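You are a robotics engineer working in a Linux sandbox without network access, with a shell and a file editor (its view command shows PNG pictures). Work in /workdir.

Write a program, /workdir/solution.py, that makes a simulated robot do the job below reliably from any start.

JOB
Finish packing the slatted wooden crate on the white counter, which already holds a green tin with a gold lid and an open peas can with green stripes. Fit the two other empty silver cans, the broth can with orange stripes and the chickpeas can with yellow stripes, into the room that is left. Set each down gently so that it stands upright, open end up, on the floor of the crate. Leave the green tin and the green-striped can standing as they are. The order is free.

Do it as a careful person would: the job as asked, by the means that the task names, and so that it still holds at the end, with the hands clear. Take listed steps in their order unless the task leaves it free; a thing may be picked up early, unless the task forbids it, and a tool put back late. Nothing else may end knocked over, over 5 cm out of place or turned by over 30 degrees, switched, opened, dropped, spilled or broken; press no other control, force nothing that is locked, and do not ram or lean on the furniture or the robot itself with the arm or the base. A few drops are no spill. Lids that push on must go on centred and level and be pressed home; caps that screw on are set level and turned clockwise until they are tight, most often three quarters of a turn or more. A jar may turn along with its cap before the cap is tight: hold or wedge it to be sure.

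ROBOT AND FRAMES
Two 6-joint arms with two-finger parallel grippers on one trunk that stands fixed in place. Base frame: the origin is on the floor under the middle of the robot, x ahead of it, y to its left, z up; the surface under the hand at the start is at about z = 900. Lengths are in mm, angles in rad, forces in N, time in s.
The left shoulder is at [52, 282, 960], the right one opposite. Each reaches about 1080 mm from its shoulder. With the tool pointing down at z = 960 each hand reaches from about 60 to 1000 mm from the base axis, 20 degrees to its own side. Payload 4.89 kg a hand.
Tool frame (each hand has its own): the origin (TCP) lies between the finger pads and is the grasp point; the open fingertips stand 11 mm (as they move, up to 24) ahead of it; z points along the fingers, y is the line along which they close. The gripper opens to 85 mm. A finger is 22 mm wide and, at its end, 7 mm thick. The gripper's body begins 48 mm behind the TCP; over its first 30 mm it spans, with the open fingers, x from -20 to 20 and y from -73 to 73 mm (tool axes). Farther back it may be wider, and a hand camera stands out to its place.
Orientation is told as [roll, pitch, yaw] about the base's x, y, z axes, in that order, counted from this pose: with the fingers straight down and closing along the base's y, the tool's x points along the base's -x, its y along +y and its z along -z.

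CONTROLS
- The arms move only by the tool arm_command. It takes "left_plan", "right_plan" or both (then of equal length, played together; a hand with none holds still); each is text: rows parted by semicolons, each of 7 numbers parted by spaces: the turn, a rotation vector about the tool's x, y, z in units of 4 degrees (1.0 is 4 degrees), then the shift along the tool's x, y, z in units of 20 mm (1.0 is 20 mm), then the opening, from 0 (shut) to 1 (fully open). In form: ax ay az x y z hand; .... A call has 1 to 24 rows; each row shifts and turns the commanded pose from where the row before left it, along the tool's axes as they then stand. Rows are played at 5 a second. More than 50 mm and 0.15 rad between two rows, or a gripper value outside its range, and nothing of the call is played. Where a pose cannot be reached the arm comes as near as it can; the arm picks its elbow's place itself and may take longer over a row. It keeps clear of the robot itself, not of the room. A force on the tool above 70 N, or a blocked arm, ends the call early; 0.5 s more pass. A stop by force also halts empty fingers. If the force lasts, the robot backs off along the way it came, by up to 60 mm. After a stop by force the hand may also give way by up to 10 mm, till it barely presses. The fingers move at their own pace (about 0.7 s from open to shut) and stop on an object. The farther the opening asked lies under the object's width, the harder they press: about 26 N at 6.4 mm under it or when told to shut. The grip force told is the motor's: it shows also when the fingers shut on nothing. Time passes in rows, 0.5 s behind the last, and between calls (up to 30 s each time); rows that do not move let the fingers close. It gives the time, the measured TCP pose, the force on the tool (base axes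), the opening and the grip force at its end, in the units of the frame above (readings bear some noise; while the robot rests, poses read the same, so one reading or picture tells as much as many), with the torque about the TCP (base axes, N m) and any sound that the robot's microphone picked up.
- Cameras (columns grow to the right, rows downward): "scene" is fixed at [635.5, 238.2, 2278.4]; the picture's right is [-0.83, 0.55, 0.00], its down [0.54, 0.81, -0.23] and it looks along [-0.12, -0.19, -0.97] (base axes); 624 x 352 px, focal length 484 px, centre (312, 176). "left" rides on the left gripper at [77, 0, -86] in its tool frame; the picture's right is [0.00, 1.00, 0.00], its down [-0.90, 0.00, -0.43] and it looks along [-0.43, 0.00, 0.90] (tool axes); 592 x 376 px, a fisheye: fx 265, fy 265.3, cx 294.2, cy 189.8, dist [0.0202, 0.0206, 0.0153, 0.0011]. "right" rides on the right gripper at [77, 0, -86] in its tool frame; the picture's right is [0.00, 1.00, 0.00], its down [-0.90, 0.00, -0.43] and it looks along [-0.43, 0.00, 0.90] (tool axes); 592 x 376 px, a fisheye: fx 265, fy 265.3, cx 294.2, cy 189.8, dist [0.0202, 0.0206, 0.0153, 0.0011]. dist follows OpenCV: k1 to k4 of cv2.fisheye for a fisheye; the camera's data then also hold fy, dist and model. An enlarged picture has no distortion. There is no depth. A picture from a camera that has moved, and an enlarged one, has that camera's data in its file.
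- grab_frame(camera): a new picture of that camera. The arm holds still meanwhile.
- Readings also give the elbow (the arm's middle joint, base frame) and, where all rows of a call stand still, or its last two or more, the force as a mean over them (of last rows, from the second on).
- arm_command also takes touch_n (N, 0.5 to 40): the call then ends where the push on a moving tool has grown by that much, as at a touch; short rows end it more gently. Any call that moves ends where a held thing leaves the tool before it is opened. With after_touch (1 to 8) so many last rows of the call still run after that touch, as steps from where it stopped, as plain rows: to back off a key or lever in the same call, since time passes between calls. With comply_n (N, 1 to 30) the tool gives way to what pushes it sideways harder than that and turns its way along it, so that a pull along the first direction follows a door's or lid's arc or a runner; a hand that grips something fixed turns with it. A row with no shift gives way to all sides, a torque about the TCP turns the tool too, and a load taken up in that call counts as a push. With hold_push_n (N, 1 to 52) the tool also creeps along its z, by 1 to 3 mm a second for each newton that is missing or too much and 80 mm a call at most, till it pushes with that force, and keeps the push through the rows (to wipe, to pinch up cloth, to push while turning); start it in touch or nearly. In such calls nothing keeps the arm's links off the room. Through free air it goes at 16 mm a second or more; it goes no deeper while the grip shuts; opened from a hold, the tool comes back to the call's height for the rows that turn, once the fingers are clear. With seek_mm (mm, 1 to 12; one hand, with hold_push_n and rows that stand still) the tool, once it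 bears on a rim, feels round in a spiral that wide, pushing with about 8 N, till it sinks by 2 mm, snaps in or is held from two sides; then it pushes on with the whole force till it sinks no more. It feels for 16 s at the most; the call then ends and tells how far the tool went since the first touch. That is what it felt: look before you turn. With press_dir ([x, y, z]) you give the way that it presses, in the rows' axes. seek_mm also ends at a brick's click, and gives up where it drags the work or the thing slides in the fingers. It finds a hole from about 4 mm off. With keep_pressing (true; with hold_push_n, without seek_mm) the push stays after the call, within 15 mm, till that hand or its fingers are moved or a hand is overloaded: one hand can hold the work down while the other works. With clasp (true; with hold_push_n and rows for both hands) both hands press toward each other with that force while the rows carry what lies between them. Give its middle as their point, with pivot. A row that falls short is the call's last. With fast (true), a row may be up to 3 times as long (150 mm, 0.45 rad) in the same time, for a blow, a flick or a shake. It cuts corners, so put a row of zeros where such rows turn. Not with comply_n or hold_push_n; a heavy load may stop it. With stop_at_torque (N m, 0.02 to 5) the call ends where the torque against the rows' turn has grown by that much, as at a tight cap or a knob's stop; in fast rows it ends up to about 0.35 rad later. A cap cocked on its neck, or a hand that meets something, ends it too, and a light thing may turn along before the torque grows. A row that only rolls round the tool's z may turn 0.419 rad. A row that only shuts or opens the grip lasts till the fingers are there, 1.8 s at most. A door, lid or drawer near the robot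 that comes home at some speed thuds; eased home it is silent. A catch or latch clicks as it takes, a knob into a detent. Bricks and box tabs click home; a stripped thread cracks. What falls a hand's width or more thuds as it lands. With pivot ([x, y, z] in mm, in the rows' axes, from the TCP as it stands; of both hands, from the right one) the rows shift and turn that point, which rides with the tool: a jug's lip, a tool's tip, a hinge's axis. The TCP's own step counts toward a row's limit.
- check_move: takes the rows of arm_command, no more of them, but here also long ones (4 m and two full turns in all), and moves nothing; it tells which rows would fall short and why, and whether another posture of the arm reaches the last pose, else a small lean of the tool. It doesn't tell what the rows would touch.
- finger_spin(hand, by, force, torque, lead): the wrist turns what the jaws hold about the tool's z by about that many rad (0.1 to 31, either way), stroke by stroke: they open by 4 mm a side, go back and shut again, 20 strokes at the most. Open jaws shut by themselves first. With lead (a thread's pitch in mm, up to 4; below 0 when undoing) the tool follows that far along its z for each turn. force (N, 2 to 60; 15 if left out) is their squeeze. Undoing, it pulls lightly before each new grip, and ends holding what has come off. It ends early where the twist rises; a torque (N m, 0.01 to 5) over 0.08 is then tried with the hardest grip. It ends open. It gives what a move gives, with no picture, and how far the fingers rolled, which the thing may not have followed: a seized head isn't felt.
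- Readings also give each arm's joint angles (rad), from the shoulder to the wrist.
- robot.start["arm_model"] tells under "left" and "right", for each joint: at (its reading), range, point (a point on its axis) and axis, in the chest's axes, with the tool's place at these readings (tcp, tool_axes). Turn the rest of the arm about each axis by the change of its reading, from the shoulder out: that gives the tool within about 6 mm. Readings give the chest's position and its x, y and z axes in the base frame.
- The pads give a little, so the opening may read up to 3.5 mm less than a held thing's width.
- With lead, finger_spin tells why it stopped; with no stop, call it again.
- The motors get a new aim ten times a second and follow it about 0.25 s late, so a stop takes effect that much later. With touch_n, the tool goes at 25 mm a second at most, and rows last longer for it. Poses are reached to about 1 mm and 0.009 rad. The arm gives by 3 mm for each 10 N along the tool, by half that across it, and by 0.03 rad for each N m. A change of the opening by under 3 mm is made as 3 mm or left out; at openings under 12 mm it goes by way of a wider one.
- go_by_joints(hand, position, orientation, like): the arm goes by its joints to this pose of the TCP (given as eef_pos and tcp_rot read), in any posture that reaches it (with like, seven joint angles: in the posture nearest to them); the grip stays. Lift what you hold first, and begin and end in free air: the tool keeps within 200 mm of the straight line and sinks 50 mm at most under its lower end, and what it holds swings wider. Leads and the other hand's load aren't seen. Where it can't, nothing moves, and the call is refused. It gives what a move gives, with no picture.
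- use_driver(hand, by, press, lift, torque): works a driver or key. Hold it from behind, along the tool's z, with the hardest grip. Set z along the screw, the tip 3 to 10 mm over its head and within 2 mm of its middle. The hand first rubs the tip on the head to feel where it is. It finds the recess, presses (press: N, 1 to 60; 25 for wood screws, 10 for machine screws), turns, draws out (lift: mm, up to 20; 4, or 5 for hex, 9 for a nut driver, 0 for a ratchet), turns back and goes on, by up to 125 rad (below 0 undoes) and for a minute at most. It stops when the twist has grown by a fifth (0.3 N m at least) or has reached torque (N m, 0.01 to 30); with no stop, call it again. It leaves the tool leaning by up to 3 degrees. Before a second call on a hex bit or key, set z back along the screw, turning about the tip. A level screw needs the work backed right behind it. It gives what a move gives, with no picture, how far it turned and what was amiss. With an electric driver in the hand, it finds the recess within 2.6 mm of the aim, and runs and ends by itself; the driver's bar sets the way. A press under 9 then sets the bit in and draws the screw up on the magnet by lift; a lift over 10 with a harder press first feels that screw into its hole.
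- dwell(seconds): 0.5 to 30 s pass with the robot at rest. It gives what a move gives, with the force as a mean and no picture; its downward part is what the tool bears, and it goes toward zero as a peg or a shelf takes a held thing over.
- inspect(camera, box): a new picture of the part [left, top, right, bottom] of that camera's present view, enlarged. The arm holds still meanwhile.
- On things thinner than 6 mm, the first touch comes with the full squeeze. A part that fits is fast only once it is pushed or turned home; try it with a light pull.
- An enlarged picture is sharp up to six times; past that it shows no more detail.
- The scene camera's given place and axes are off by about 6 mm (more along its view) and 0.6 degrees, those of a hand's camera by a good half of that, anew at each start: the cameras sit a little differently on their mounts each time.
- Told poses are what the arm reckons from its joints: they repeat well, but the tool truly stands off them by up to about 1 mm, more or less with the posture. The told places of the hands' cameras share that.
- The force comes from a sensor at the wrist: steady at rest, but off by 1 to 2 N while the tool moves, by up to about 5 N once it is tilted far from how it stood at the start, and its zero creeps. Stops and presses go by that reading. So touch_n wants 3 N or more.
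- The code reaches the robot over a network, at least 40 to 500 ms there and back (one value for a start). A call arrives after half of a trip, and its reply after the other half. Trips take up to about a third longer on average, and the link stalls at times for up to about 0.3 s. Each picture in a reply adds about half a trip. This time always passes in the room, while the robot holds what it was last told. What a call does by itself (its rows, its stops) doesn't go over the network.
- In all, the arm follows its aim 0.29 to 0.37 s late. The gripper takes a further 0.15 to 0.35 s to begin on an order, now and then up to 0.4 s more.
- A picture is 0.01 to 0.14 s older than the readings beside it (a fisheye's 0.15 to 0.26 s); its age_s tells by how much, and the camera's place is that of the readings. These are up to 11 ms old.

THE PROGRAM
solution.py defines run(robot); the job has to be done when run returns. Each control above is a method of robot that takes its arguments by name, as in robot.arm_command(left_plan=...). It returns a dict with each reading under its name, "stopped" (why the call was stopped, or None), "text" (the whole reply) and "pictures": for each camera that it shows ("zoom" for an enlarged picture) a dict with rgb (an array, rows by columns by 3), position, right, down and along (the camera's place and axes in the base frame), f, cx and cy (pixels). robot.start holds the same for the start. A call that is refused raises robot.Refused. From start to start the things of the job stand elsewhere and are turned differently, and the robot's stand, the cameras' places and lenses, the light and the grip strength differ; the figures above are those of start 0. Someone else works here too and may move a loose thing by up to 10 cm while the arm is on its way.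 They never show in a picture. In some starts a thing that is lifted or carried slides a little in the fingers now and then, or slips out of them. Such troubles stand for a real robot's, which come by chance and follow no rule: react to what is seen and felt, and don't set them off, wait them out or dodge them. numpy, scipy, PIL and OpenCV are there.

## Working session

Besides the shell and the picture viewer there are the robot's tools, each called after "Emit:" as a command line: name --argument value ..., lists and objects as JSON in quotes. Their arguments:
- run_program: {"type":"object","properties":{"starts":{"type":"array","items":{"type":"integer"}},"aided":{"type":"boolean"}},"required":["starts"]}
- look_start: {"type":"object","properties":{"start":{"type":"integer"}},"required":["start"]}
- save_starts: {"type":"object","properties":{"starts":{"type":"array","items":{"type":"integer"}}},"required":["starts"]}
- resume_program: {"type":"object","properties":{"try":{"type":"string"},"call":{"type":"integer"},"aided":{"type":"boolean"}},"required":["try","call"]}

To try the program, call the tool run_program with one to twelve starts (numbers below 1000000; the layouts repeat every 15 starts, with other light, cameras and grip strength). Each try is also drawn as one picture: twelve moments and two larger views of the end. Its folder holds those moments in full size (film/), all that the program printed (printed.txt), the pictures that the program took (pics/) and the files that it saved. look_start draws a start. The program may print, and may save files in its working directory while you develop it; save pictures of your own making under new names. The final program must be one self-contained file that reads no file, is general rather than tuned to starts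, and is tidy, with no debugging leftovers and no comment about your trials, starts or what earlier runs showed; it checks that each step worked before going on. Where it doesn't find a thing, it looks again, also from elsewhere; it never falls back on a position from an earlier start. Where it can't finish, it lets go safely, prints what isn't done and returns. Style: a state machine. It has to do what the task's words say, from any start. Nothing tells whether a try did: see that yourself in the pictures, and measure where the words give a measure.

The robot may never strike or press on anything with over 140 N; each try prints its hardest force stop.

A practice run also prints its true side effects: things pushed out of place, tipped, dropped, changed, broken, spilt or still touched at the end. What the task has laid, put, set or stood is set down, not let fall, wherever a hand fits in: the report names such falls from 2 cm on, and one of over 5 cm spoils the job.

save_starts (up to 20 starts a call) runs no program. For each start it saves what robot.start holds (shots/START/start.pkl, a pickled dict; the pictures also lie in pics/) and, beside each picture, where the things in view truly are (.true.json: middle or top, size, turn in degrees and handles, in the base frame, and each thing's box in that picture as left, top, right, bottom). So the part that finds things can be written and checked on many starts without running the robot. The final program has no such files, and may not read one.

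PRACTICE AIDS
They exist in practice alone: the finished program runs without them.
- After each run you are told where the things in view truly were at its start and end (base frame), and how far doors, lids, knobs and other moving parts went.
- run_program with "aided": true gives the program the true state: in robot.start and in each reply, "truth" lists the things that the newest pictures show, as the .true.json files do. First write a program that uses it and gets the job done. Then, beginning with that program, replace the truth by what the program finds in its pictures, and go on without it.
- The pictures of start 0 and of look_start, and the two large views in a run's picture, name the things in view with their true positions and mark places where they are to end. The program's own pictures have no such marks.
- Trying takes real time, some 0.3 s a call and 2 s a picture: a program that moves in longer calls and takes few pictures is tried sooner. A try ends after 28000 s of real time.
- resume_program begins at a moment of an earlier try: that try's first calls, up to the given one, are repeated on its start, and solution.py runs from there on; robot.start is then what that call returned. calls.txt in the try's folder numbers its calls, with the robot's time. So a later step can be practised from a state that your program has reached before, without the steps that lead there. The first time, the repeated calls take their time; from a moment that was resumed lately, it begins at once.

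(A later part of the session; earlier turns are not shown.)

```bash
cd /workdir && cat src/00_head.py src/10_vision.py
```

```text
"""Pack the two loose cans into the slatted crate.

The hand cameras survey the counter, a clearance model of the kitchen picks the hand, its lean
and the place in the crate, and a state machine moves one can at a time and checks every step.
Lengths are in mm and angles in rad, in the base frame. A hand's pose is (x, y, z, pitch, yaw).
"""
import enum
import itertools
from dataclasses import dataclass, field, replace

import cv2
import numpy as np
from scipy import ndimage, sparse, spatial
from scipy.sparse import csgraph
from scipy.spatial.transform import Rotation

# The things of the job.
COUNTER_Z = 900.0
CAN_RADIUS, CAN_HEIGHT = 37.0, 110.0
RIM_RADIUS = 35.5
TIN_RADIUS, TIN_HEIGHT = 48.0, 117.0
CRATE_OUTER = np.array([180.0, 110.0])   # half length, half width
CRATE_INNER = np.array([165.0, 102.0])
CRATE_FLOOR_Z, CRATE_SLAT_Z, CRATE_TOP_Z = COUNTER_Z + np.array([12, 134, 140])
CANS_IN_ALL = 3

# The kitchen's fixtures as boxes (low corner, high corner). x and y count from the counter's
# front left corner, which is measured anew in every run.
COUNTER = ((0, -2500, 0), (630, 0, COUNTER_Z))
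CABINET = ((305, -2500, COUNTER_Z + 455), (700, 500, 2300))
CABINET_KNOBS = ((275, -2500, COUNTER_Z + 620), (700, 500, 2300))
GRINDER = ((295, -175, 0), (460, -40, COUNTER_Z + 200))
BACK_WALL = ((620, -2500, 0), (800, 500, 2300))
SINK = ((110, -2000, 0), (495, -1160, COUNTER_Z))

UP = np.array([0.0, 0.0, 1.0])


def unit(angle):
    """The level direction(s) at this angle from x, as (..., 2)."""
    return np.stack([np.cos(angle), np.sin(angle)], -1)


def wrap(angle):
    return (angle + np.pi) % (2 * np.pi) - np.pi


@dataclass
class Frame:
    """A place and heading on the counter."""
    origin: np.ndarray
    angle: float

    @property
    def axes(self):
        return unit(self.angle + np.array([0, np.pi / 2]))

    def local(self, xy):
        return (xy - self.origin) @ self.axes.T

    def base(self, xy):
        return self.origin + np.asarray(xy) @ self.axes


@dataclass
class Can:
    """A can's middle, and its axis toward the open end."""
    centre: np.ndarray
    axis: np.ndarray = field(default_factory=UP.copy)

    @classmethod
    def standing(cls, xy, floor):
        return cls(np.array([*xy, floor + CAN_HEIGHT / 2]))

    @classmethod
    def lying(cls, xy, floor, heading):
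        return cls(np.array([*xy, floor + CAN_RADIUS]), np.array([*unit(heading), 0]))

    @property
    def upright(self):
        return self.axis[2] > 0.9

    @property
    def mouth(self):
        return self.centre + self.axis * CAN_HEIGHT / 2

    @property
    def foot(self):
        return self.centre - self.axis * CAN_HEIGHT / 2

    @property
    def tilt(self):
        return np.arccos(min(self.axis[2], 1.0))

    @property
    def lowest(self):
        return self.foot[2] - CAN_RADIUS * np.sin(self.tilt)


@dataclass
class Scene:
    """What is known of the counter.

    seats are the places, in the crate's frame, where the cans that count as packed stand: the one
    that was there, and those that were set down. snags are places that a can did not get down to.
    """
    counter: Frame
    crate: Frame = None
    tin: np.ndarray = None
    cans: list = field(default_factory=list)
    seats: list = field(default_factory=list)
    snags: list = field(default_factory=list)

    def in_crate(self, xy, margin=0.0):
        return np.all(abs(self.crate.local(xy)) < CRATE_OUTER + margin, -1)

    def over(self, fixture, xy, margin=0.0):
        local, (low, high) = self.counter.local(xy), np.array(fixture)[:, :2]
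        return np.all((local > low - margin) & (local < high + margin), -1)

    def on_worktop(self, xy, margin=0.0):
        """Whether places lie on the open counter, by this margin."""
        return (self.over(COUNTER, xy, -margin) & ~self.over(GRINDER, xy, margin)
                & ~self.over(SINK, xy, margin) & ~self.in_crate(xy, margin))

    def has_room(self, xy):
        """Whether a can could come to rest at these places, on the counter or in the crate."""
        return self.on_worktop(xy, CAN_RADIUS / 2) | self.in_crate(xy, -CAN_RADIUS)

    def stands_at(self, can, seat):
        return can.upright and np.linalg.norm(self.crate.local(can.centre[:2]) - seat) < CAN_RADIUS

    def is_packed(self, can):
        return self.in_crate(can.centre[:2]) and any(self.stands_at(can, seat) for seat in self.seats)

    @property
    def loose(self):
        return [can for can in self.cans if not self.is_packed(can)]

    @property
    def packed(self):
        return [can for can in self.cans if self.is_packed(can)]

    def without(self, can):
        return replace(self, cans=[other for other in self.cans if other is not can])


# ---------------------------------------------------------------------------------------------
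# Vision
# ---------------------------------------------------------------------------------------------

# What the gripper hides of its camera's picture, as a polygon of pixels.
GRIPPER_OUTLINE = np.array([
    (15, 376), (75, 280), (130, 278), (168, 218), (212, 218), (222, 265), (205, 335), (383, 335),
    (366, 265), (376, 218), (420, 218), (458, 278), (513, 280), (573, 376)])
# The part of it where a can between the fingers is seen in front of them.
GRIP_WINDOW = np.array([(130, 278), (168, 218), (420, 218), (458, 278), (423, 300), (383, 350),
                        (205, 350), (165, 300)])
# The edges of one open finger's pad that its camera sees, from end to end in the tool frame.
PAD_EDGES = np.array([
    [(10.6, 45.0, 9), (10.6, 45.0, -23)], [(10.6, 49.7, 10), (10.6, 49.7, -23)],
    [(10.6, 45.0, -24.8), (10.6, 49.7, -24.8)], [(10.6, 45.0, 10.7), (10.6, 49.7, 10.7)],
    [(8.6, 42.6, 10.7), (-8.6, 42.6, 10.7)], [(-10.6, 42.6, 9), (-10.6, 42.6, -21)]])
# The least scores at which a thing counts as seen.
CRATE_SCORE, TIN_SCORE, RIM_SCORE = 0.5, 0.25, 0.36
CLOSE_SCORE, LYING_SCORE, HELD_SCORE = 0.3, 0.27, 0.27
LEAST_CHANGE = 0.09        # the mean strength of new edges from which the counter counts as changed
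OPEN_ROUGHNESS = 0.35      # the mean edge strength from which a can's end counts as open
GUESS_WEIGHT = 0.05        # what it costs a can's score to stray as far from the guess as it may
EDGE_CONTRAST = 0.03       # change of log brightness a pixel that counts as half an edge


class Grid:
    """Level sample points; rows run along x and columns along y."""

    def __init__(self, low, high, step):
        self.low, self.step = np.array(low, float), step
        axes = [np.arange(a, b, step, dtype=np.float32) for a, b in zip(low, high)]
        self.xy = np.stack(np.meshgrid(*axes, indexing='ij'), -1)

    @classmethod
    def around(cls, centre, reach, step):
        return cls(centre[:2] - reach, centre[:2] + reach, step)

    def at(self, z):
        return np.dstack([self.xy, np.full(self.xy.shape[:2], z, np.float32)])

    def peak(self, score):
        cell = np.unravel_index(np.argmax(score), score.shape)
        return self.xy[cell].astype(float), float(score[cell])


class View:
    """One picture of a hand camera, with the means to look up points of the room in it."""

    def __init__(self, picture, tcp, tool):
        self.picture, self.tcp, self.tool = picture, tcp, tool
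        self.rgb = picture['rgb'].astype(np.float32)
        self.position = np.array(picture['position'], float)
        self.axes = np.array([picture[k] for k in ('right', 'down', 'along')], float)
        self.tone = cv2.GaussianBlur(np.log(self.rgb + 25), (0, 0), 0.8)
        rows, columns = np.indices(self.rgb.shape[:2])
        mask = (np.hypot(columns - picture['cx'], rows - picture['cy']) < 1.09 * picture['f'])
        mask = mask.astype(np.float32)
        mask[:2], mask[-2:] = 0, 0
        self.mask = cv2.fillPoly(mask, [GRIPPER_OUTLINE.astype(np.int32)], 0)
        self.edges = edge_field(self.tone, EDGE_CONTRAST)

    def remount(self, offset):
        """Correct the told place of the camera by an offset in the tool frame."""
        self.position = self.picture['position'] + self.tool @ offset
        return self

    def at_grip(self):
        """Take in the part of the picture that a can between the fingers fills."""
        cv2.fillPoly(self.mask, [GRIP_WINDOW.astype(np.int32)], 1)
        return self

    def hide(self, points):
        """Leave out the part of the picture that these points span."""
        cv2.fillConvexPoly(self.mask, cv2.convexHull(self.project(points).astype(np.int32)), 0)

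    def project(self, points):
        p = self.picture
        a, b, c = np.moveaxis((points - self.position) @ self.axes.T, -1, 0)
        off_axis = np.hypot(a, b) + 1e-9
        angle = np.arctan2(off_axis, c)
        scale = angle * np.polyval([*p['dist'][::-1], 1], angle ** 2) / off_axis
        return np.stack([p['cx'] + p['f'] * a * scale, p['cy'] + p['fy'] * b * scale], -1)

    def sample(self, image, pixels):
        return cv2.remap(image, pixels.astype(np.float32), None, cv2.INTER_LINEAR)

    def flat(self, grid, z, image):
        """The image as it would lie on the level z, and how much each cell counts."""
        points = grid.at(z)
        pixels = self.project(points)
        steepness = (self.position[2] - z) / np.linalg.norm(points - self.position, axis=-1)
        return self.sample(image, pixels), self.sample(self.mask, pixels) * steepness ** 2

    def whiteness(self):
        darkest, brightest = self.rgb.min(-1), self.rgb.max(-1)
        pale = np.clip((darkest / (brightest + 1) - 0.6) / 0.15, 0, 1)
        return pale * np.clip((brightest - 40) / 30, 0, 1)


def edge_field(tone, contrast):
    """A colour image's edges as complex numbers of twice their angle, 1 long at the most."""
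    slope = np.gradient(tone, axis=0) + 1j * np.gradient(tone, axis=1)
    return (slope ** 2).sum(-1) / ((abs(slope) ** 2).sum(-1) + 3 * contrast ** 2)


def follow_edges(view, edges, points, tangents):
    """How well the picture's edges follow lines in the room at these points, and the pixels there."""
    pixels = view.project(points)
    run = (view.project(points + tangents) - pixels) @ [1j, 1] + 1e-9
    found = view.sample(edges.real, pixels) + 1j * view.sample(edges.imag, pixels)
    return -(found * (run.conj() / abs(run)) ** 2).real, pixels


def camera_offset(views):
    """Where a hand's camera truly sits, from how it shows the open fingers."""
    first, last = np.vstack([PAD_EDGES, PAD_EDGES * [1, -1, 1]]).transpose(1, 0, 2)
    points = np.linspace(first, last, 10).reshape(-1, 3)
    tangents = np.tile((last - first) / 30, (10, 1))
    edges = np.mean([edge_field(view.tone, 2 * EDGE_CONTRAST) for view in views], 0)
    view, offset = views[0].remount(np.zeros(3)), np.zeros(3)
    for count, step in ((12, 1.2), (4, 0.3)):
        offsets = offset + step * (np.indices([2 * count + 1] * 3).reshape(3, -1).T - count)
        moved = view.tcp + (points - offsets[:, None]) @ view.tool.T
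        offset = offsets[np.argmax(follow_edges(view, edges, moved, tangents @ view.tool.T)[0].sum(1))]
    return offset


def white_map(views, grid, z):
    """The share of the views that show the white counter through each cell of the level z."""
    maps = [view.flat(grid, z, view.whiteness()) for view in views]
    weight = sum(w for _, w in maps)
    return sum(m * w for m, w in maps) / (weight + 1e-3), weight > 0.05


def edge_map(views, grid, z):
    """Edges on the level z as complex numbers of twice their angle, summed over the views."""
    edges, weights = 0, 0
    for view in views:
        tone, weight = view.flat(grid, z, view.tone)
        pixel_size = np.linalg.norm(grid.at(z) - view.position, axis=-1) / view.picture['f']
        edges = edges + weight * edge_field(tone, EDGE_CONTRAST * grid.step / pixel_size)
        weights = weights + weight
    return edges, weights


def correlate(image, offsets, values, step):
    """For every cell, the mean of the image at these offsets from it, times the values."""
    cells = np.round(offsets / step).astype(int)
    half = abs(cells).max(0)
    kernel = np.zeros(2 * half + 1, np.float32)
    np.add.at(kernel, tuple((cells + half).T), values / len(cells))
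    return cv2.filter2D(image.astype(np.float32), -1, kernel, borderType=cv2.BORDER_CONSTANT)


def match_outline(edges, weights, offsets, normals, step):
    """For every cell, how well the edges follow an outline that stands there (1 at the best)."""
    along = (correlate(edges.real, offsets, np.cos(2 * normals), step)
             + correlate(edges.imag, offsets, np.sin(2 * normals), step))
    return along / (correlate(weights, offsets, 1.0, step) + 0.25)


def circle_scores(views, grid, radius, z):
    angles = np.linspace(0, 2 * np.pi, 180, endpoint=False)
    return match_outline(*edge_map(views, grid, z), radius * unit(angles), angles, grid.step)


def find_circles(views, grid, radius, z, least, where=True):
    """Level circles of this size and height as (centre, score), the clearest first."""
    score = circle_scores(views, grid, radius, z) * where
    circles = []
    while score.max() > least:
        circles.append(grid.peak(score))
        score[np.linalg.norm(grid.xy - circles[-1][0], axis=-1) < 1.7 * radius] = 0
    return circles


def rectangle(half, angle, spacing=2.0):
    """Points round a turned rectangle, and the angles of their normals."""
    points, normals = [], []
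    for side in range(4):
        out, reach = half[side % 2], half[1 - side % 2]
        normal = angle + side * np.pi / 2
        run = np.arange(-reach, reach, spacing)[:, None]
        points.append(out * unit(normal) + run * unit(normal + np.pi / 2))
        normals.append(np.full(len(run), normal))
    return np.vstack(points), np.concatenate(normals)


def find_crate(views, grid, angles):
    """The crate's frame (x along its length) and the score of the match, from its top rim."""
    edges, weights = edge_map(views, grid, CRATE_SLAT_Z)
    white, seen = white_map(views, grid, CRATE_SLAT_Z)
    wood = (0.5 - white) * seen
    best = None, -np.inf
    for angle in angles:
        rims = [rectangle(half, angle) for half in (CRATE_OUTER, CRATE_INNER)]
        offsets, normals = (np.concatenate(part) for part in zip(*rims))
        within, beyond = (rectangle(CRATE_OUTER + gap, angle)[0] for gap in (-8, 12))
        score = (match_outline(edges, weights, offsets, normals, grid.step)
                 + 0.5 * correlate(wood, within, 1.0, grid.step)
                 - 0.5 * correlate(wood, beyond, 1.0, grid.step))
        centre, value = grid.peak(score)
        if value > best[1]:
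            best = Frame(centre, angle), value
    return best


def sharpest_rise(places, values):
    """Where along a line the values step up the most, and by how much."""
    low, cell, span = places.min(), 2.0, 12
    bins = ((places - low) / cell).astype(int)
    total, count = (np.convolve(np.bincount(bins, w), np.ones(span), 'valid') for w in (values, None))
    mean = np.where(count > 0.2 * count.max(), total / np.maximum(count, 1), np.nan)
    rise = np.nan_to_num(mean[span:] - mean[:-span])
    return low + cell * (np.argmax(rise) + span), rise.max()


def find_counter(views):
    """The frame at the counter's front left corner (x to the wall), or None."""
    grid = Grid((250, -500), (800, 1000), 4.0)
    white, seen = white_map(views, grid, COUNTER_Z)
    xy, white = grid.xy[seen], white[seen]
    ahead = abs(xy[:, 1]) < 400
    fronts = [(*sharpest_rise(xy[ahead] @ unit(angle), white[ahead]), angle)
              for angle in np.radians(np.arange(-15, 15.1, 0.5))]
    front, front_rise, angle = max(fronts, key=lambda fit: fit[1])
    local = Frame(np.zeros(2), angle).local(xy)
    strip = (abs(local[:, 0] - front - 130) < 120) & (local[:, 1] > 250)
    end, end_rise = sharpest_rise(-local[strip, 1], white[strip])
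    if min(front_rise, end_rise) < 0.4:
        return None
    return Frame(Frame(np.zeros(2), angle).base([front, -end]), angle)


def counter_grid(counter, step):
    corners = counter.base([(x, y) for x in (-60, 630) for y in (-1500, 50)])
    return Grid(corners.min(0), corners.max(0), step)


def locate_crate(views, counter):
    """Search for the crate roughly and then finely; None where nothing looks like it."""
    crate, _ = find_crate(views, counter_grid(counter, 4.0), np.radians(np.arange(0, 180, 3)))
    crate, score = find_crate(views, Grid.around(crate.origin, 235, 1.5),
                              crate.angle + np.radians(np.arange(-2, 2.1, 0.5)))
    return crate if score > CRATE_SCORE else None


def read_scene(views, known):
    """The crate, the tin and the standing cans; None if the crate or the tin is not seen."""
    crate = locate_crate(views, known.counter)
    if crate is None:
        return None
    scene = replace(known, crate=crate)

    grid = Grid.around(crate.origin, 215, 1.0)
    nearest = sorted(views, key=lambda view: np.linalg.norm(view.position[:2] - crate.origin))[:2]
    tins = find_circles(nearest, grid, TIN_RADIUS, CRATE_FLOOR_Z + TIN_HEIGHT, TIN_SCORE,
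                        scene.in_crate(grid.xy, -TIN_RADIUS))
    if not tins:
        return None
    scene.tin = tins[0][0]

    beside_tin = np.linalg.norm(grid.xy - scene.tin, axis=-1) > 75
    rims = find_circles(nearest, grid, RIM_RADIUS, CRATE_FLOOR_Z + CAN_HEIGHT, RIM_SCORE,
                        scene.in_crate(grid.xy, -CAN_RADIUS) & beside_tin)
    scene.cans = [Can.standing(xy, CRATE_FLOOR_Z) for xy, _ in rims[:CANS_IN_ALL]]

    grid = counter_grid(scene.counter, 2.5)
    outside = scene.on_worktop(grid.xy, -5) & ~scene.in_crate(grid.xy, CAN_RADIUS - 12)
    rims = find_circles(views, grid, RIM_RADIUS, COUNTER_Z + CAN_HEIGHT, RIM_SCORE, outside)
    scene.cans += [Can.standing(xy, COUNTER_Z) for xy, _ in rims[:CANS_IN_ALL - len(scene.cans)]]
    return scene


def ring(axis, count):
    """Directions all round an axis."""
    across = np.cross(axis, np.eye(3)[np.argmin(abs(axis))])
    across /= np.linalg.norm(across)
    return unit(np.arange(count) * 2 * np.pi / count) @ [across, np.cross(axis, across)]


def can_outlines(eye):
    """A can's mouth, bottom and two sides for cameras at these places, all in the can's own axes.

    Gives points along them, their tangents, and which of the points the can itself does not hide.
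    """
    half, radius, (flat, height) = CAN_HEIGHT / 2, RIM_RADIUS + 0.5, np.split(eye, [2], 1)
    circle = np.arange(32) * np.pi / 16
    rim = radius * unit(circle)
    facing = flat @ unit(circle).T > radius
    crossing = rim + (flat[:, None] - rim) * CAN_HEIGHT / np.maximum(height + half, CAN_HEIGHT)[:, None]
    through_mouth = (height > half) & (np.linalg.norm(crossing, axis=-1) < radius - 3)
    off_axis = np.linalg.norm(flat, axis=1, keepdims=True)
    graze = np.arccos(radius / np.maximum(off_axis, radius)) * np.repeat([-1, 1], 8)
    angles = np.hstack([np.tile(circle, (len(eye), 2)), np.arctan2(flat[:, 1:], flat[:, :1]) + graze])
    heights = np.concatenate([np.repeat([half, -half], 32), np.tile(np.linspace(6 - half, half - 6, 8), 2)])
    on_side = np.broadcast_to(abs(heights) < half, angles.shape)
    points = np.dstack([radius * unit(angles), np.broadcast_to(heights, angles.shape)])
    tangents = np.dstack([unit(angles + np.pi / 2) * ~on_side[..., None], on_side])
    seen = np.hstack([facing | (height > half), facing | (height < -half) | through_mouth, graze != 0])
    return points, tangents, seen


def outline_scores(views, blur, centres, axes, hinge):
    """How well the pictures' edges follow the outlines of cans whose axes are square to the hinge."""
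    frames = np.stack([np.broadcast_to(hinge, axes.shape), np.cross(axes, hinge), axes], 1)
    total, count = 0, 0
    for view in views:
        points, tangents, seen = can_outlines(np.einsum('nij,nj->ni', frames, view.position - centres))
        found, pixels = follow_edges(view, ndimage.gaussian_filter(view.edges, blur),
                                     centres[:, None] + points @ frames, tangents @ frames)
        weights = seen * view.sample(view.mask, pixels)
        total, count = total + (found * weights).sum(1), count + weights.sum(1)
    return total / (count + 15)


def fit_can(views, can, hinge, pivot, reach):
    """The can near this guess that matches the pictures best, and its score.

    The can is turned about a hinge through the pivot, and shifted across its axis, along the hinge
    and along its axis. reach holds the most that is tried of these four.
    """
    directions = np.array([np.cross(hinge, can.axis), hinge, can.axis])
    reach, best = np.array(reach, float), np.zeros(4)
    coarse = np.array([0.027, 1, 1, 1]) * min(np.linalg.norm(v.position - can.centre) for v in views) / 45
    for span, step, blur in ((reach, coarse, 3.0), (np.minimum(reach, coarse), coarse / 4, 1.0)):
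        ranges = [size * np.arange(-count, count + 1) for size, count in zip(step, span // step)]
        tries = best + np.stack(np.meshgrid(*ranges), -1).reshape(-1, 4)
        turns = Rotation.from_rotvec(tries[:, :1] * hinge)
        centres = pivot + turns.apply(can.centre - pivot + tries[:, 1:] @ directions)
        axes = turns.apply(can.axis)
        scores = outline_scores(views, blur, centres, axes, hinge)
        k = np.argmax(scores - GUESS_WEIGHT * abs(tries) @ (1 / np.maximum(reach, 1e-9)))
        best = tries[k]
    return Can(centres[k], axes[k]), scores[k]


def find_can_again(view, can):
    """The can near where it was thought to stand or lie, or None."""
    hinge, reach = (np.array([0, 1, 0]), (0, 57, 57, 0)) if can.upright else (UP, (0.25, 24, 0, 24))
    found, score = fit_can([view], can, hinge, can.centre, reach)
    return found if score > (CLOSE_SCORE if can.upright else LYING_SCORE) else None


def find_held_can(view, can):
    """The can between the fingers, where it may have slid or swung; None if it is not seen."""
    found, score = fit_can([view.at_grip()], can, view.tool[:, 1], view.tcp, (0.5, 9, 2.5, 36))
    return found if score > HELD_SCORE else None


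def new_edges(view, before):
    """The edges of a picture that an earlier one from the same place does not have."""
    now, then = (abs(ndimage.gaussian_filter(each.edges, 1.5)) for each in (view, before))
    return np.maximum(now - ndimage.maximum_filter(then, 7), 0)


def find_change(views, earlier, scene):
    """Where something new lies on the counter since the earlier pictures, or None."""
    grid = counter_grid(scene.counter, 4.0)
    change, weights = np.zeros((2, *grid.xy.shape[:2]))
    for view, before in itertools.product(views, earlier):
        if np.linalg.norm(view.position - before.position) < 10:
            new, weight = view.flat(grid, COUNTER_Z + CAN_RADIUS, new_edges(view, before))
            change, weights = change + new * weight, weights + weight
    for can in scene.cans:
        change[np.linalg.norm(grid.xy - can.centre[:2], axis=-1) < CAN_RADIUS + 15] = 0
    change = ndimage.gaussian_filter(change / (weights + 0.3), 25 / grid.step)
    spot, amount = grid.peak(change * scene.has_room(grid.xy))
    return spot if amount > LEAST_CHANGE else None


def openness(views, can):
    """Above 0 if the end taken for the mouth looks uneven, below 0 if flat, and 0 if unseen."""
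    disc = can.mouth + np.multiply.outer([8, 16, 24], ring(can.axis, 16))
    widest, verdict = 10.0, 0.0
    for view in views:
        sight, pixels = view.position - can.mouth, view.project(disc)
        width = 2 * CAN_RADIUS * view.picture['f'] * (sight @ can.axis) / (sight @ sight)
        if width > widest and view.sample(view.mask, pixels).mean() > 0.9:
            widest, verdict = width, view.sample(abs(view.edges), pixels).mean() - OPEN_ROUGHNESS
    return verdict


def find_lying_can(views, scene, spot):
    """The can that lies near this spot, or None if it or its open end is not made out."""
    floor = CRATE_FLOOR_Z if scene.in_crate(spot) else COUNTER_Z
    if floor == COUNTER_Z:
        rim = scene.crate.origin + rectangle(CRATE_OUTER + 4, scene.crate.angle, 20.0)[0]
        for view in views:
            view.hide(np.array([(*xy, z) for xy in rim for z in (COUNTER_Z, CRATE_TOP_Z + 4)]))
    guess = Can.lying(spot, floor, 0.0)
    can, score = fit_can(views, guess, UP, guess.centre, (1.7, 75, 0, 75))
    ends = [can, Can(can.centre, -can.axis)]
    verdicts = [openness(views, end) for end in ends]
    if score < LYING_SCORE or verdicts[0] == verdicts[1] or not scene.has_room(can.centre[:2]):
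        return None
    return ends[np.argmax(verdicts)]
```

```bash
cd /workdir && cat src/20_plan.py
```

```text
# ---------------------------------------------------------------------------------------------
# Reach and clearance
# ---------------------------------------------------------------------------------------------

def mirrored(spheres):
    return np.unique([(x * sx, y * sy, z, r) for x, y, z, r in spheres
                      for sx in (-1, 1) for sy in (-1, 1)], axis=0)


# The open hand as spheres (x, y, z, radius) in the tool frame: fingers, body and wrist, camera.
HAND_SPHERES = np.vstack([
    mirrored([(7, 46, 10, 4.5), (7, 46, -4, 5), (6, 52, -22, 8), (9, 64, -40, 11), (9, 64, -58, 11),
              (9, 40, -59, 11), (9, 14, -59, 11), (0, 55, -85, 20)]),
    [(0, 0, -z, r) for z, r in ((112, 42), (145, 43), (175, 45), (205, 45), (235, 46), (265, 47))],
    [(82, 0, -97, 32), (50, 0, -118, 20)]])
WRIST_LENGTH = 242.0       # from the TCP back to the axis of the fifth joint
GRIPPER_DOWN = np.diag([-1.0, 1.0, -1.0])
ROOMY = 25.0               # more clearance than this is of no further use
TIGHT = 5.0                # less than this is not used
SLIDE_ALLOWANCE = 15.0     # how far a can may slide down in the fingers unnoticed
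ACROSS = 250.0             # how far a hand goes over to the other one's side
ROUTE_STEP = 22.0


def tool_axes(poses):
    """The tool's axes (as columns) at these poses."""
    angles = np.reshape(poses, (-1, 5))[:, 3:]
    axes = Rotation.from_euler('yz', angles).as_matrix() @ GRIPPER_DOWN
    return axes.reshape(np.shape(poses)[:-1] + (3, 3))


def raised(poses, height):
    return poses + np.multiply.outer(height, [0, 0, 1, 0, 0])


def between(a, b, step, turn):
    """Poses on the straight way from a to b, without a, no farther apart than asked."""
    count = max(np.linalg.norm((b - a)[:3]) / step, np.linalg.norm((b - a)[3:]) / turn, 1)
    return np.linspace(a, b, int(np.ceil(count)) + 1)[1:]


class Linkage:
    """An arm's dimensions, and where its links lie when the elbow is up."""

    def __init__(self, model, chest):
        point, axis = np.array(model['point']), np.array(model['axis'])
        self.shoulder = point[0] + chest
        self.offset = (np.array(model['tcp']) - point[0]) @ axis[1]
        self.upper = np.linalg.norm(np.cross(point[3] - point[1], axis[1]))
        self.fore = np.linalg.norm(np.cross(point[4] - point[3], axis[1]))
        self.link = np.linalg.norm(np.cross(point[6] - point[5], axis[6]))
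        self.roll_limit = model['range'][6][1] - 0.15

    def solve(self, poses):
        """Each pose's margin to the arm's limits, scaled like a gap, and points along the links."""
        axes = tool_axes(poses)
        wrist = poses[:, :3] - WRIST_LENGTH * axes[..., 2]
        x, y = (wrist - self.shoulder)[:, :2].T
        heading = np.arctan2(y, x) - np.arcsin(np.clip(self.offset / np.hypot(x, y), -1, 1))
        side = np.column_stack([unit(heading + np.pi / 2), 0 * heading])
        link = np.cross(axes[..., 2], side)
        squareness = np.linalg.norm(link, axis=1)
        link /= squareness[:, None] + 1e-9
        bend = wrist - self.link * link
        forearm_end = bend - self.offset * side
        reach = forearm_end - self.shoulder
        length = np.linalg.norm(reach, axis=1, keepdims=True)
        along = (self.upper ** 2 - self.fore ** 2 + length ** 2) / (2 * length)
        across = np.sqrt(np.maximum(self.upper ** 2 - along ** 2, 0))
        elbow = self.shoulder + (along * reach + across * np.cross(reach, side)) / length
        roll = np.arctan2((link * -axes[..., 1]).sum(1), (link * -axes[..., 0]).sum(1))
        plain_roll = poses[:, 4] - heading
        roll = plain_roll + wrap(roll - plain_roll)
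        margin = np.min([4 * (self.upper + self.fore - 15 - length[:, 0]), 4 * (length[:, 0] - 245),
                         400 * (squareness - 0.35), 400 * (self.roll_limit - abs(roll)),
                         poses[:, 1] * np.sign(self.shoulder[1]) + ACROSS], 0)
        links = [(wrist + bend) / 2, bend, (bend + forearm_end) / 2, forearm_end,
                 (3 * forearm_end + elbow) / 4, (forearm_end + elbow) / 2]
        return margin, np.stack(links, 1)


def box_distance(local, z, low, high):
    """From points (x and y in the box's frame, and height) to the box; 0 inside it."""
    parts = (local[..., 0], local[..., 1], z)
    return np.sqrt(sum((part - np.clip(part, a, b)) ** 2 for part, a, b in zip(parts, low, high)))


def cylinder_distance(points, centre, axis, radius, height):
    offsets = points - centre
    along = offsets @ axis
    side = np.sqrt(abs(np.einsum('...i,...i', offsets, offsets) - along ** 2)) - radius
    return np.sqrt(np.maximum(side, 0) ** 2 + np.maximum(abs(along) - height / 2, 0) ** 2)


def obstacle_distance(scene, points):
    """From points to the nearest thing, the surfaces that things stand on apart."""
    local, z = scene.counter.local(points[..., :2]), points[..., 2]
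    distances = [box_distance(local, z, *box) for box in (CABINET, CABINET_KNOBS, GRINDER, BACK_WALL)]
    if scene.crate is not None:
        local = scene.crate.local(points[..., :2])
        block = box_distance(local, z, (*-CRATE_OUTER, 0), (*CRATE_OUTER, CRATE_TOP_Z))
        inward = np.minimum(CRATE_INNER[0] - abs(local[..., 0]), CRATE_INNER[1] - abs(local[..., 1]))
        distances.append(np.sqrt(block ** 2 + np.maximum(inward, 0) ** 2))
    if scene.tin is not None:
        tin = np.array([*scene.tin, CRATE_FLOOR_Z + TIN_HEIGHT / 2])
        distances.append(cylinder_distance(points, tin, UP, TIN_RADIUS, TIN_HEIGHT))
    distances += [cylinder_distance(points, can.centre, can.axis, CAN_RADIUS, CAN_HEIGHT)
                  for can in scene.cans]
    return np.min(distances, 0)


def can_spheres(can, slack=0.0):
    """A can as spheres; slack lengthens it at its closed end, in case it slides."""
    end = CAN_HEIGHT / 2 - 10
    rims = [(*(can.centre + height * can.axis + (CAN_RADIUS - 9) * out), 10)
            for height in (end, -end - slack) for out in ring(can.axis, 12)]
    return np.array(rims + [(*(can.centre + height * can.axis), CAN_RADIUS) for height in (-18, 0, 18)])


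def place_spheres(spheres, poses):
    """The centres of spheres that ride with the tool, at each pose."""
    return poses[:, None, :3] + spheres[:, :3] @ tool_axes(poses).transpose(0, 2, 1)


def clearance(scene, linkage, poses, load=None, slack=0.0, landing=False):
    """At each pose, the least gap of the arm and its load to the room and to the arm's limits.

    A load that is landing may come as near to the counter as it likes.
    """
    gaps, links = linkage.solve(poses)
    reached = gaps > 0
    poses, links = poses[reached], links[reached]
    spheres = HAND_SPHERES if load is None else np.vstack([HAND_SPHERES, can_spheres(load, slack)])
    points = np.concatenate([links, place_spheres(spheres, poses)], 1)
    radii = np.concatenate([np.full(links.shape[1], 50.0), spheres[:, 3]])
    to_things = obstacle_distance(scene, points) - radii
    to_counter = box_distance(scene.counter.local(points[..., :2]), points[..., 2], *COUNTER) - radii
    if landing:
        to_counter = to_counter[:, :links.shape[1] + len(HAND_SPHERES)]
    gaps[reached] = np.min([gaps[reached], to_things.min(1), to_counter.min(1)], 0)
    return gaps


def leg_clearance(scene, linkage, a, b, load):
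    return clearance(scene, linkage, between(a, b, 10, 0.05), load, SLIDE_ALLOWANCE).min()


def cheapest_ways(scene, linkage, points, source, turn, load):
    """The cost of going from one of the points to each other one, and each way's last but one."""
    poses = np.column_stack([points, np.tile(turn, (len(points), 1))])
    gaps = clearance(scene, linkage, poses, load, SLIDE_ALLOWANCE)
    gaps[source] = max(gaps[source], TIGHT)
    pairs = spatial.cKDTree(points).query_pairs(1.75 * ROUTE_STEP, output_type='ndarray')
    a, b = pairs[(gaps[pairs] >= TIGHT).all(1)].T
    toll = (ROOMY / np.clip(gaps, TIGHT, ROOMY)) ** 2
    costs = (np.linalg.norm(points[a] - points[b], axis=1) + 1) * (toll[a] + toll[b]) / 2
    graph = sparse.csr_matrix((costs, (a, b)), (len(points), len(points)))
    return csgraph.dijkstra(graph, directed=False, indices=source, return_predecessors=True)


def straighten(scene, linkage, poses, load):
    """Leave out the poses of a way that can be cut short without losing room."""
    gaps = [leg_clearance(scene, linkage, a, b, load) for a, b in zip(poses, poses[1:])]
    kept = [0]
    while kept[-1] < len(gaps):
        here = kept[-1]
        shortcuts = (there for there in range(len(gaps), here + 1, -1)
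                     if leg_clearance(scene, linkage, poses[here], poses[there], load)
                     >= np.clip(min(gaps[here:there]) - 2, TIGHT, ROOMY - 2))
        kept.append(next(shortcuts, here + 1))
    return poses[kept[1:]]


def find_route(scene, linkage, start, goal, load=None):
    """Poses to pass on a short and roomy way from start to goal, or None."""
    if leg_clearance(scene, linkage, start, goal, load) > ROOMY - 5:
        return goal[None]
    ends = np.array([start, goal])
    low, high = ends[:, :3].min(0) - (220, 110, 0), ends[:, :3].max(0) + (25, 110, 0)
    high[2] = max(high[2], CRATE_TOP_Z + CAN_HEIGHT + 30)
    low = start[:3] + np.ceil((low - start[:3]) / ROUTE_STEP) * ROUTE_STEP
    lattice = np.mgrid[tuple(slice(a, b, ROUTE_STEP) for a, b in zip(low, high))].reshape(3, -1).T
    points = np.vstack([ends[:, :3], lattice])
    depth = scene.counter.local(points[:, :2])[:, 0]
    points = points[depth > min(*depth[:2], CAN_RADIUS if load else -60) - 2]
    trees = [cheapest_ways(scene, linkage, points, k, ends[k, 3:], load) for k in range(2)]

    # The hand goes with its first turn to a place with room to turn, and on with its last turn.
    total = trees[0][0] + trees[1][0]
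    meetings = np.argsort(total)[:np.isfinite(total).sum()]
    best, least = None, np.inf
    for meeting in meetings[np.unique(np.geomspace(1, len(meetings) + 1, 80).astype(int))[:-1] - 1]:
        if total[meeting] >= least:
            break
        gap = leg_clearance(scene, linkage, *(np.append(points[meeting], end[3:]) for end in ends), load)
        cost = total[meeting] + 40 * max(ROOMY - gap, 0)
        if gap >= TIGHT and cost < least:
            best, least = meeting, cost
    if best is None:
        return None
    halves = [[], []]
    for half, end, (_, previous) in zip(halves, ends, trees):
        node = best
        while node >= 0:
            half.append(np.append(points[node], end[3:]))
            node = previous[node]
    return straighten(scene, linkage, np.array(halves[0][::-1] + halves[1]), load)


# ---------------------------------------------------------------------------------------------
# Choosing grips and places
# ---------------------------------------------------------------------------------------------

HOVER = 62.0               # the hand looks at a can from this far over the grip
OVER_RIM = 32.0            # a can's bottom passes this far over the crate
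PLUMB = 22.0               # the last stretch down to the floor is always straight
LEANS = (0.0, 0.25, 0.4, 0.5, 0.6)        # angles between the fingers and a standing can's axis
RIGHTING_LEANS = (0.8, 1.0, 1.2, 1.4)     # and a lying can's
SLANTS = (0.0, 0.6, 1.1, 1.6)   # of the way down, as shares of the hand's own lean
YAWS = np.radians(np.arange(-210, 211, 15))


@dataclass
class Drop:
    """A way down for a held can: the poses at the floor, just over it and over the crate."""
    place: np.ndarray
    floor: float
    way: np.ndarray
    load: Can
    gap: float


@dataclass
class Move:
    """One can's way from where it is to where it goes."""
    hand: object
    can: Can
    lean: float
    grip: np.ndarray
    drop: Drop
    gap: float
    merit: float


def grip_depth(lean):
    """How far below the rim the TCP can lie before the gripper's body nears the rim."""
    return min(32.0, (41 - CAN_RADIUS * abs(np.sin(lean))) / np.cos(lean))


def grip_poses(can, lean):
    """The poses that take the can near its mouth, with the fingers at this angle to its axis."""
    pitch, yaws = lean, YAWS
    if not can.upright:
        x, y, _ = -np.sign(lean) * can.axis
        pitch, yaws = lean - np.sign(lean) * np.pi / 2, np.arctan2(y, x) + 2 * np.pi * np.arange(-1, 2)
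    return np.array([(*(can.mouth - grip_depth(lean) * can.axis), pitch, yaw) for yaw in yaws])


def in_tool(can, pose):
    """The can as seen from the tool at this pose."""
    axes = tool_axes(pose)
    return Can((can.centre - pose[:3]) @ axes, can.axis @ axes)


def in_base(load, pose):
    axes = tool_axes(pose)
    return Can(pose[:3] + axes @ load.centre, axes @ load.axis)


def way_clearance(scene, linkage, lows, highs, gaps, load=None):
    """The gaps, lowered to the least one on each straight way from a low to a high pose."""
    gaps = gaps.copy()
    for share in (1.0, 0.0, 0.6, 0.3, 0.8, 0.45, 0.15):
        live = gaps > TIGHT
        poses = lows[live] + share * (highs[live] - lows[live])
        gaps[live] = np.minimum(gaps[live], clearance(scene, linkage, poses, load, SLIDE_ALLOWANCE, True))
    return gaps


def crate_places(scene):
    """Places where a can fits on the crate's floor."""
    xy = scene.crate.base(Grid((-116, -54), (117, 55), 13.5).xy.reshape(-1, 2))
    points = np.column_stack([xy, np.full(len(xy), CRATE_FLOOR_Z + CAN_RADIUS)])
    return xy[obstacle_distance(scene, points) > CAN_RADIUS + TIGHT]


def counter_places(scene, near):
    """Places on the counter near this one where a can stands free, and not under the cabinet."""
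    xy = Grid.around(near, 320, 40.0).xy.reshape(-1, 2)
    xy = xy[~scene.over(CABINET, xy, CAN_RADIUS)]
    points = np.column_stack([xy, np.full(len(xy), COUNTER_Z + CAN_RADIUS)])
    return xy[scene.on_worktop(xy, 2 * CAN_RADIUS) & (obstacle_distance(scene, points) > 2 * CAN_RADIUS)]


def drop_options(scene, linkage, load, places, floor):
    """The ways to stand the held can at these places."""
    pitch = np.arctan2(load.axis[0], -load.axis[2])
    place, yaw = (a.ravel() for a in np.meshgrid(np.arange(len(places)), YAWS))
    low = np.column_stack([places[place], np.full(len(yaw), floor + CAN_HEIGHT / 2),
                           np.full(len(yaw), pitch), yaw])
    low[:, :3] -= tool_axes(low) @ load.centre
    middle = raised(low, PLUMB)
    low_gaps = np.minimum(clearance(scene, linkage, low, load, landing=True), ROOMY)
    rise = CRATE_TOP_Z + OVER_RIM - floor - PLUMB
    ways, gaps = np.stack([low, middle, middle], 1), np.full(len(low), -np.inf)
    for slant in SLANTS if 0.1 < abs(pitch) < 0.75 else SLANTS[:1]:
        high = raised(middle, rise)
        high[:, :2] += slant * rise * np.tan(pitch) * unit(yaw)
        open_gaps = np.where(gaps < low_gaps - 1, low_gaps, -np.inf)
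        new_gaps = way_clearance(scene, linkage, middle, high, open_gaps, load)
        better = new_gaps > gaps + 1
        ways[better, 2], gaps[better] = high[better], new_gaps[better]
    return [Drop(places[place[k]], floor, ways[k], load, gaps[k]) for k in np.flatnonzero(gaps > TIGHT)]


def room_left(places, next_drops):
    """For a can at each of the places, the gap that it leaves for the best drop of the next can."""
    order = np.random.default_rng(0).permutation(len(next_drops))
    next_drops = sorted((next_drops[k] for k in order), key=lambda drop: -drop.gap)[:700]
    bulks = []
    for drop in next_drops:
        spheres = np.vstack([HAND_SPHERES, can_spheres(drop.load)])
        poses = np.vstack([drop.way[:1], np.linspace(drop.way[1], drop.way[2], 5)[:4]])
        bulks.append((place_spheres(spheres, poses).reshape(-1, 3), np.tile(spheres[:, 3], len(poses))))
    points, radii = (np.array(part, np.float32) for part in zip(*bulks))
    left = {}
    for place in places:
        centre = Can.standing(place, CRATE_FLOOR_Z).centre
        apart = cylinder_distance(points, centre, UP, CAN_RADIUS, CAN_HEIGHT) - radii
        left[tuple(place)] = np.minimum(apart.min(1), [drop.gap for drop in next_drops]).max()
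    return left


def rank_moves(scene, hand, can, lean, drops):
    """For each turn of the hand that can take the can with this lean, the best of the drops."""
    grips = grip_poses(can, lean)
    gaps = way_clearance(scene, hand.linkage, grips, raised(grips, HOVER), np.full(len(grips), ROOMY))
    drop_gaps, drop_yaws = np.array([(drop.gap, drop.way[0, 4]) for drop in drops]).T
    places = np.array([drop.place for drop in drops])
    effort = (10 * abs(lean) + np.linalg.norm(can.centre - hand.linkage.shoulder) / 70
              + np.linalg.norm(places - can.centre[:2], axis=1) / 200
              + sum(8 * (np.linalg.norm(places - snag, axis=1) < 10) for snag in scene.snags))
    moves = []
    for grip, gap in zip(grips[gaps > TIGHT], gaps[gaps > TIGHT]):
        least = np.minimum(gap, drop_gaps)
        merits = least + 0.3 * (gap + drop_gaps) - effort - 0.5 * abs(grip[4]) - abs(grip[4] - drop_yaws)
        best = np.argmax(merits)
        moves.append(Move(hand, can, lean, grip, drops[best], least[best], merits[best]))
    return moves


def choose_move(scene, hands, can):
    """The roomiest hand, grip and place for a can, or None.

    A standing can goes into the crate, where it leaves room for one that is to follow. A lying can
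    is first stood up on the counter. The hand leans no farther than it must.
    """
    rest = scene.without(can)
    if can.upright:
        leans, places, floor = LEANS, crate_places(rest), CRATE_FLOOR_Z
    else:
        leans, places, floor = RIGHTING_LEANS, counter_places(rest, can.centre), COUNTER_Z
    another_follows = can.upright and len(rest.packed) + 1 < CANS_IN_ALL
    table, moves = {}, []
    for most in leans:
        for hand, lean in itertools.product(hands, {most, -most}):
            load = in_tool(can, grip_poses(can, lean)[0])
            table[hand, lean] = drop_options(rest, hand.linkage, load, places, floor)
        every = sum(table.values(), [])
        left = room_left(places, every) if every and another_follows else {}
        moves = []
        for (hand, lean), drops in table.items():
            drops = [replace(drop, gap=min(drop.gap, left.get(tuple(drop.place), ROOMY))) for drop in drops]
            moves += rank_moves(rest, hand, can, lean, drops) if drops else []
        if any(move.gap > ROOMY - 5 for move in moves):
            break
    for move in sorted(moves, key=lambda move: -move.merit)[:12]:
        ends = raised(move.grip, HOVER), move.drop.way[-1]
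        if move.gap > TIGHT and find_route(rest, move.hand.linkage, *ends, move.drop.load) is not None:
            return move
    return None


def choose_drop(scene, hand, place, floor, yaw):
    """The roomiest drop near this place and turn for the can as it sits in the hand, or None."""
    others = crate_places(scene) if floor == CRATE_FLOOR_Z else counter_places(scene, place)
    for places in (place[None], others):
        drops = drop_options(scene, hand.linkage, hand.load, places, floor)
        if drops:
            return max(drops, key=lambda drop: drop.gap - 0.1 * np.linalg.norm(drop.place - place)
                       - 6 * abs(drop.way[0, 4] - yaw))
    return None
```

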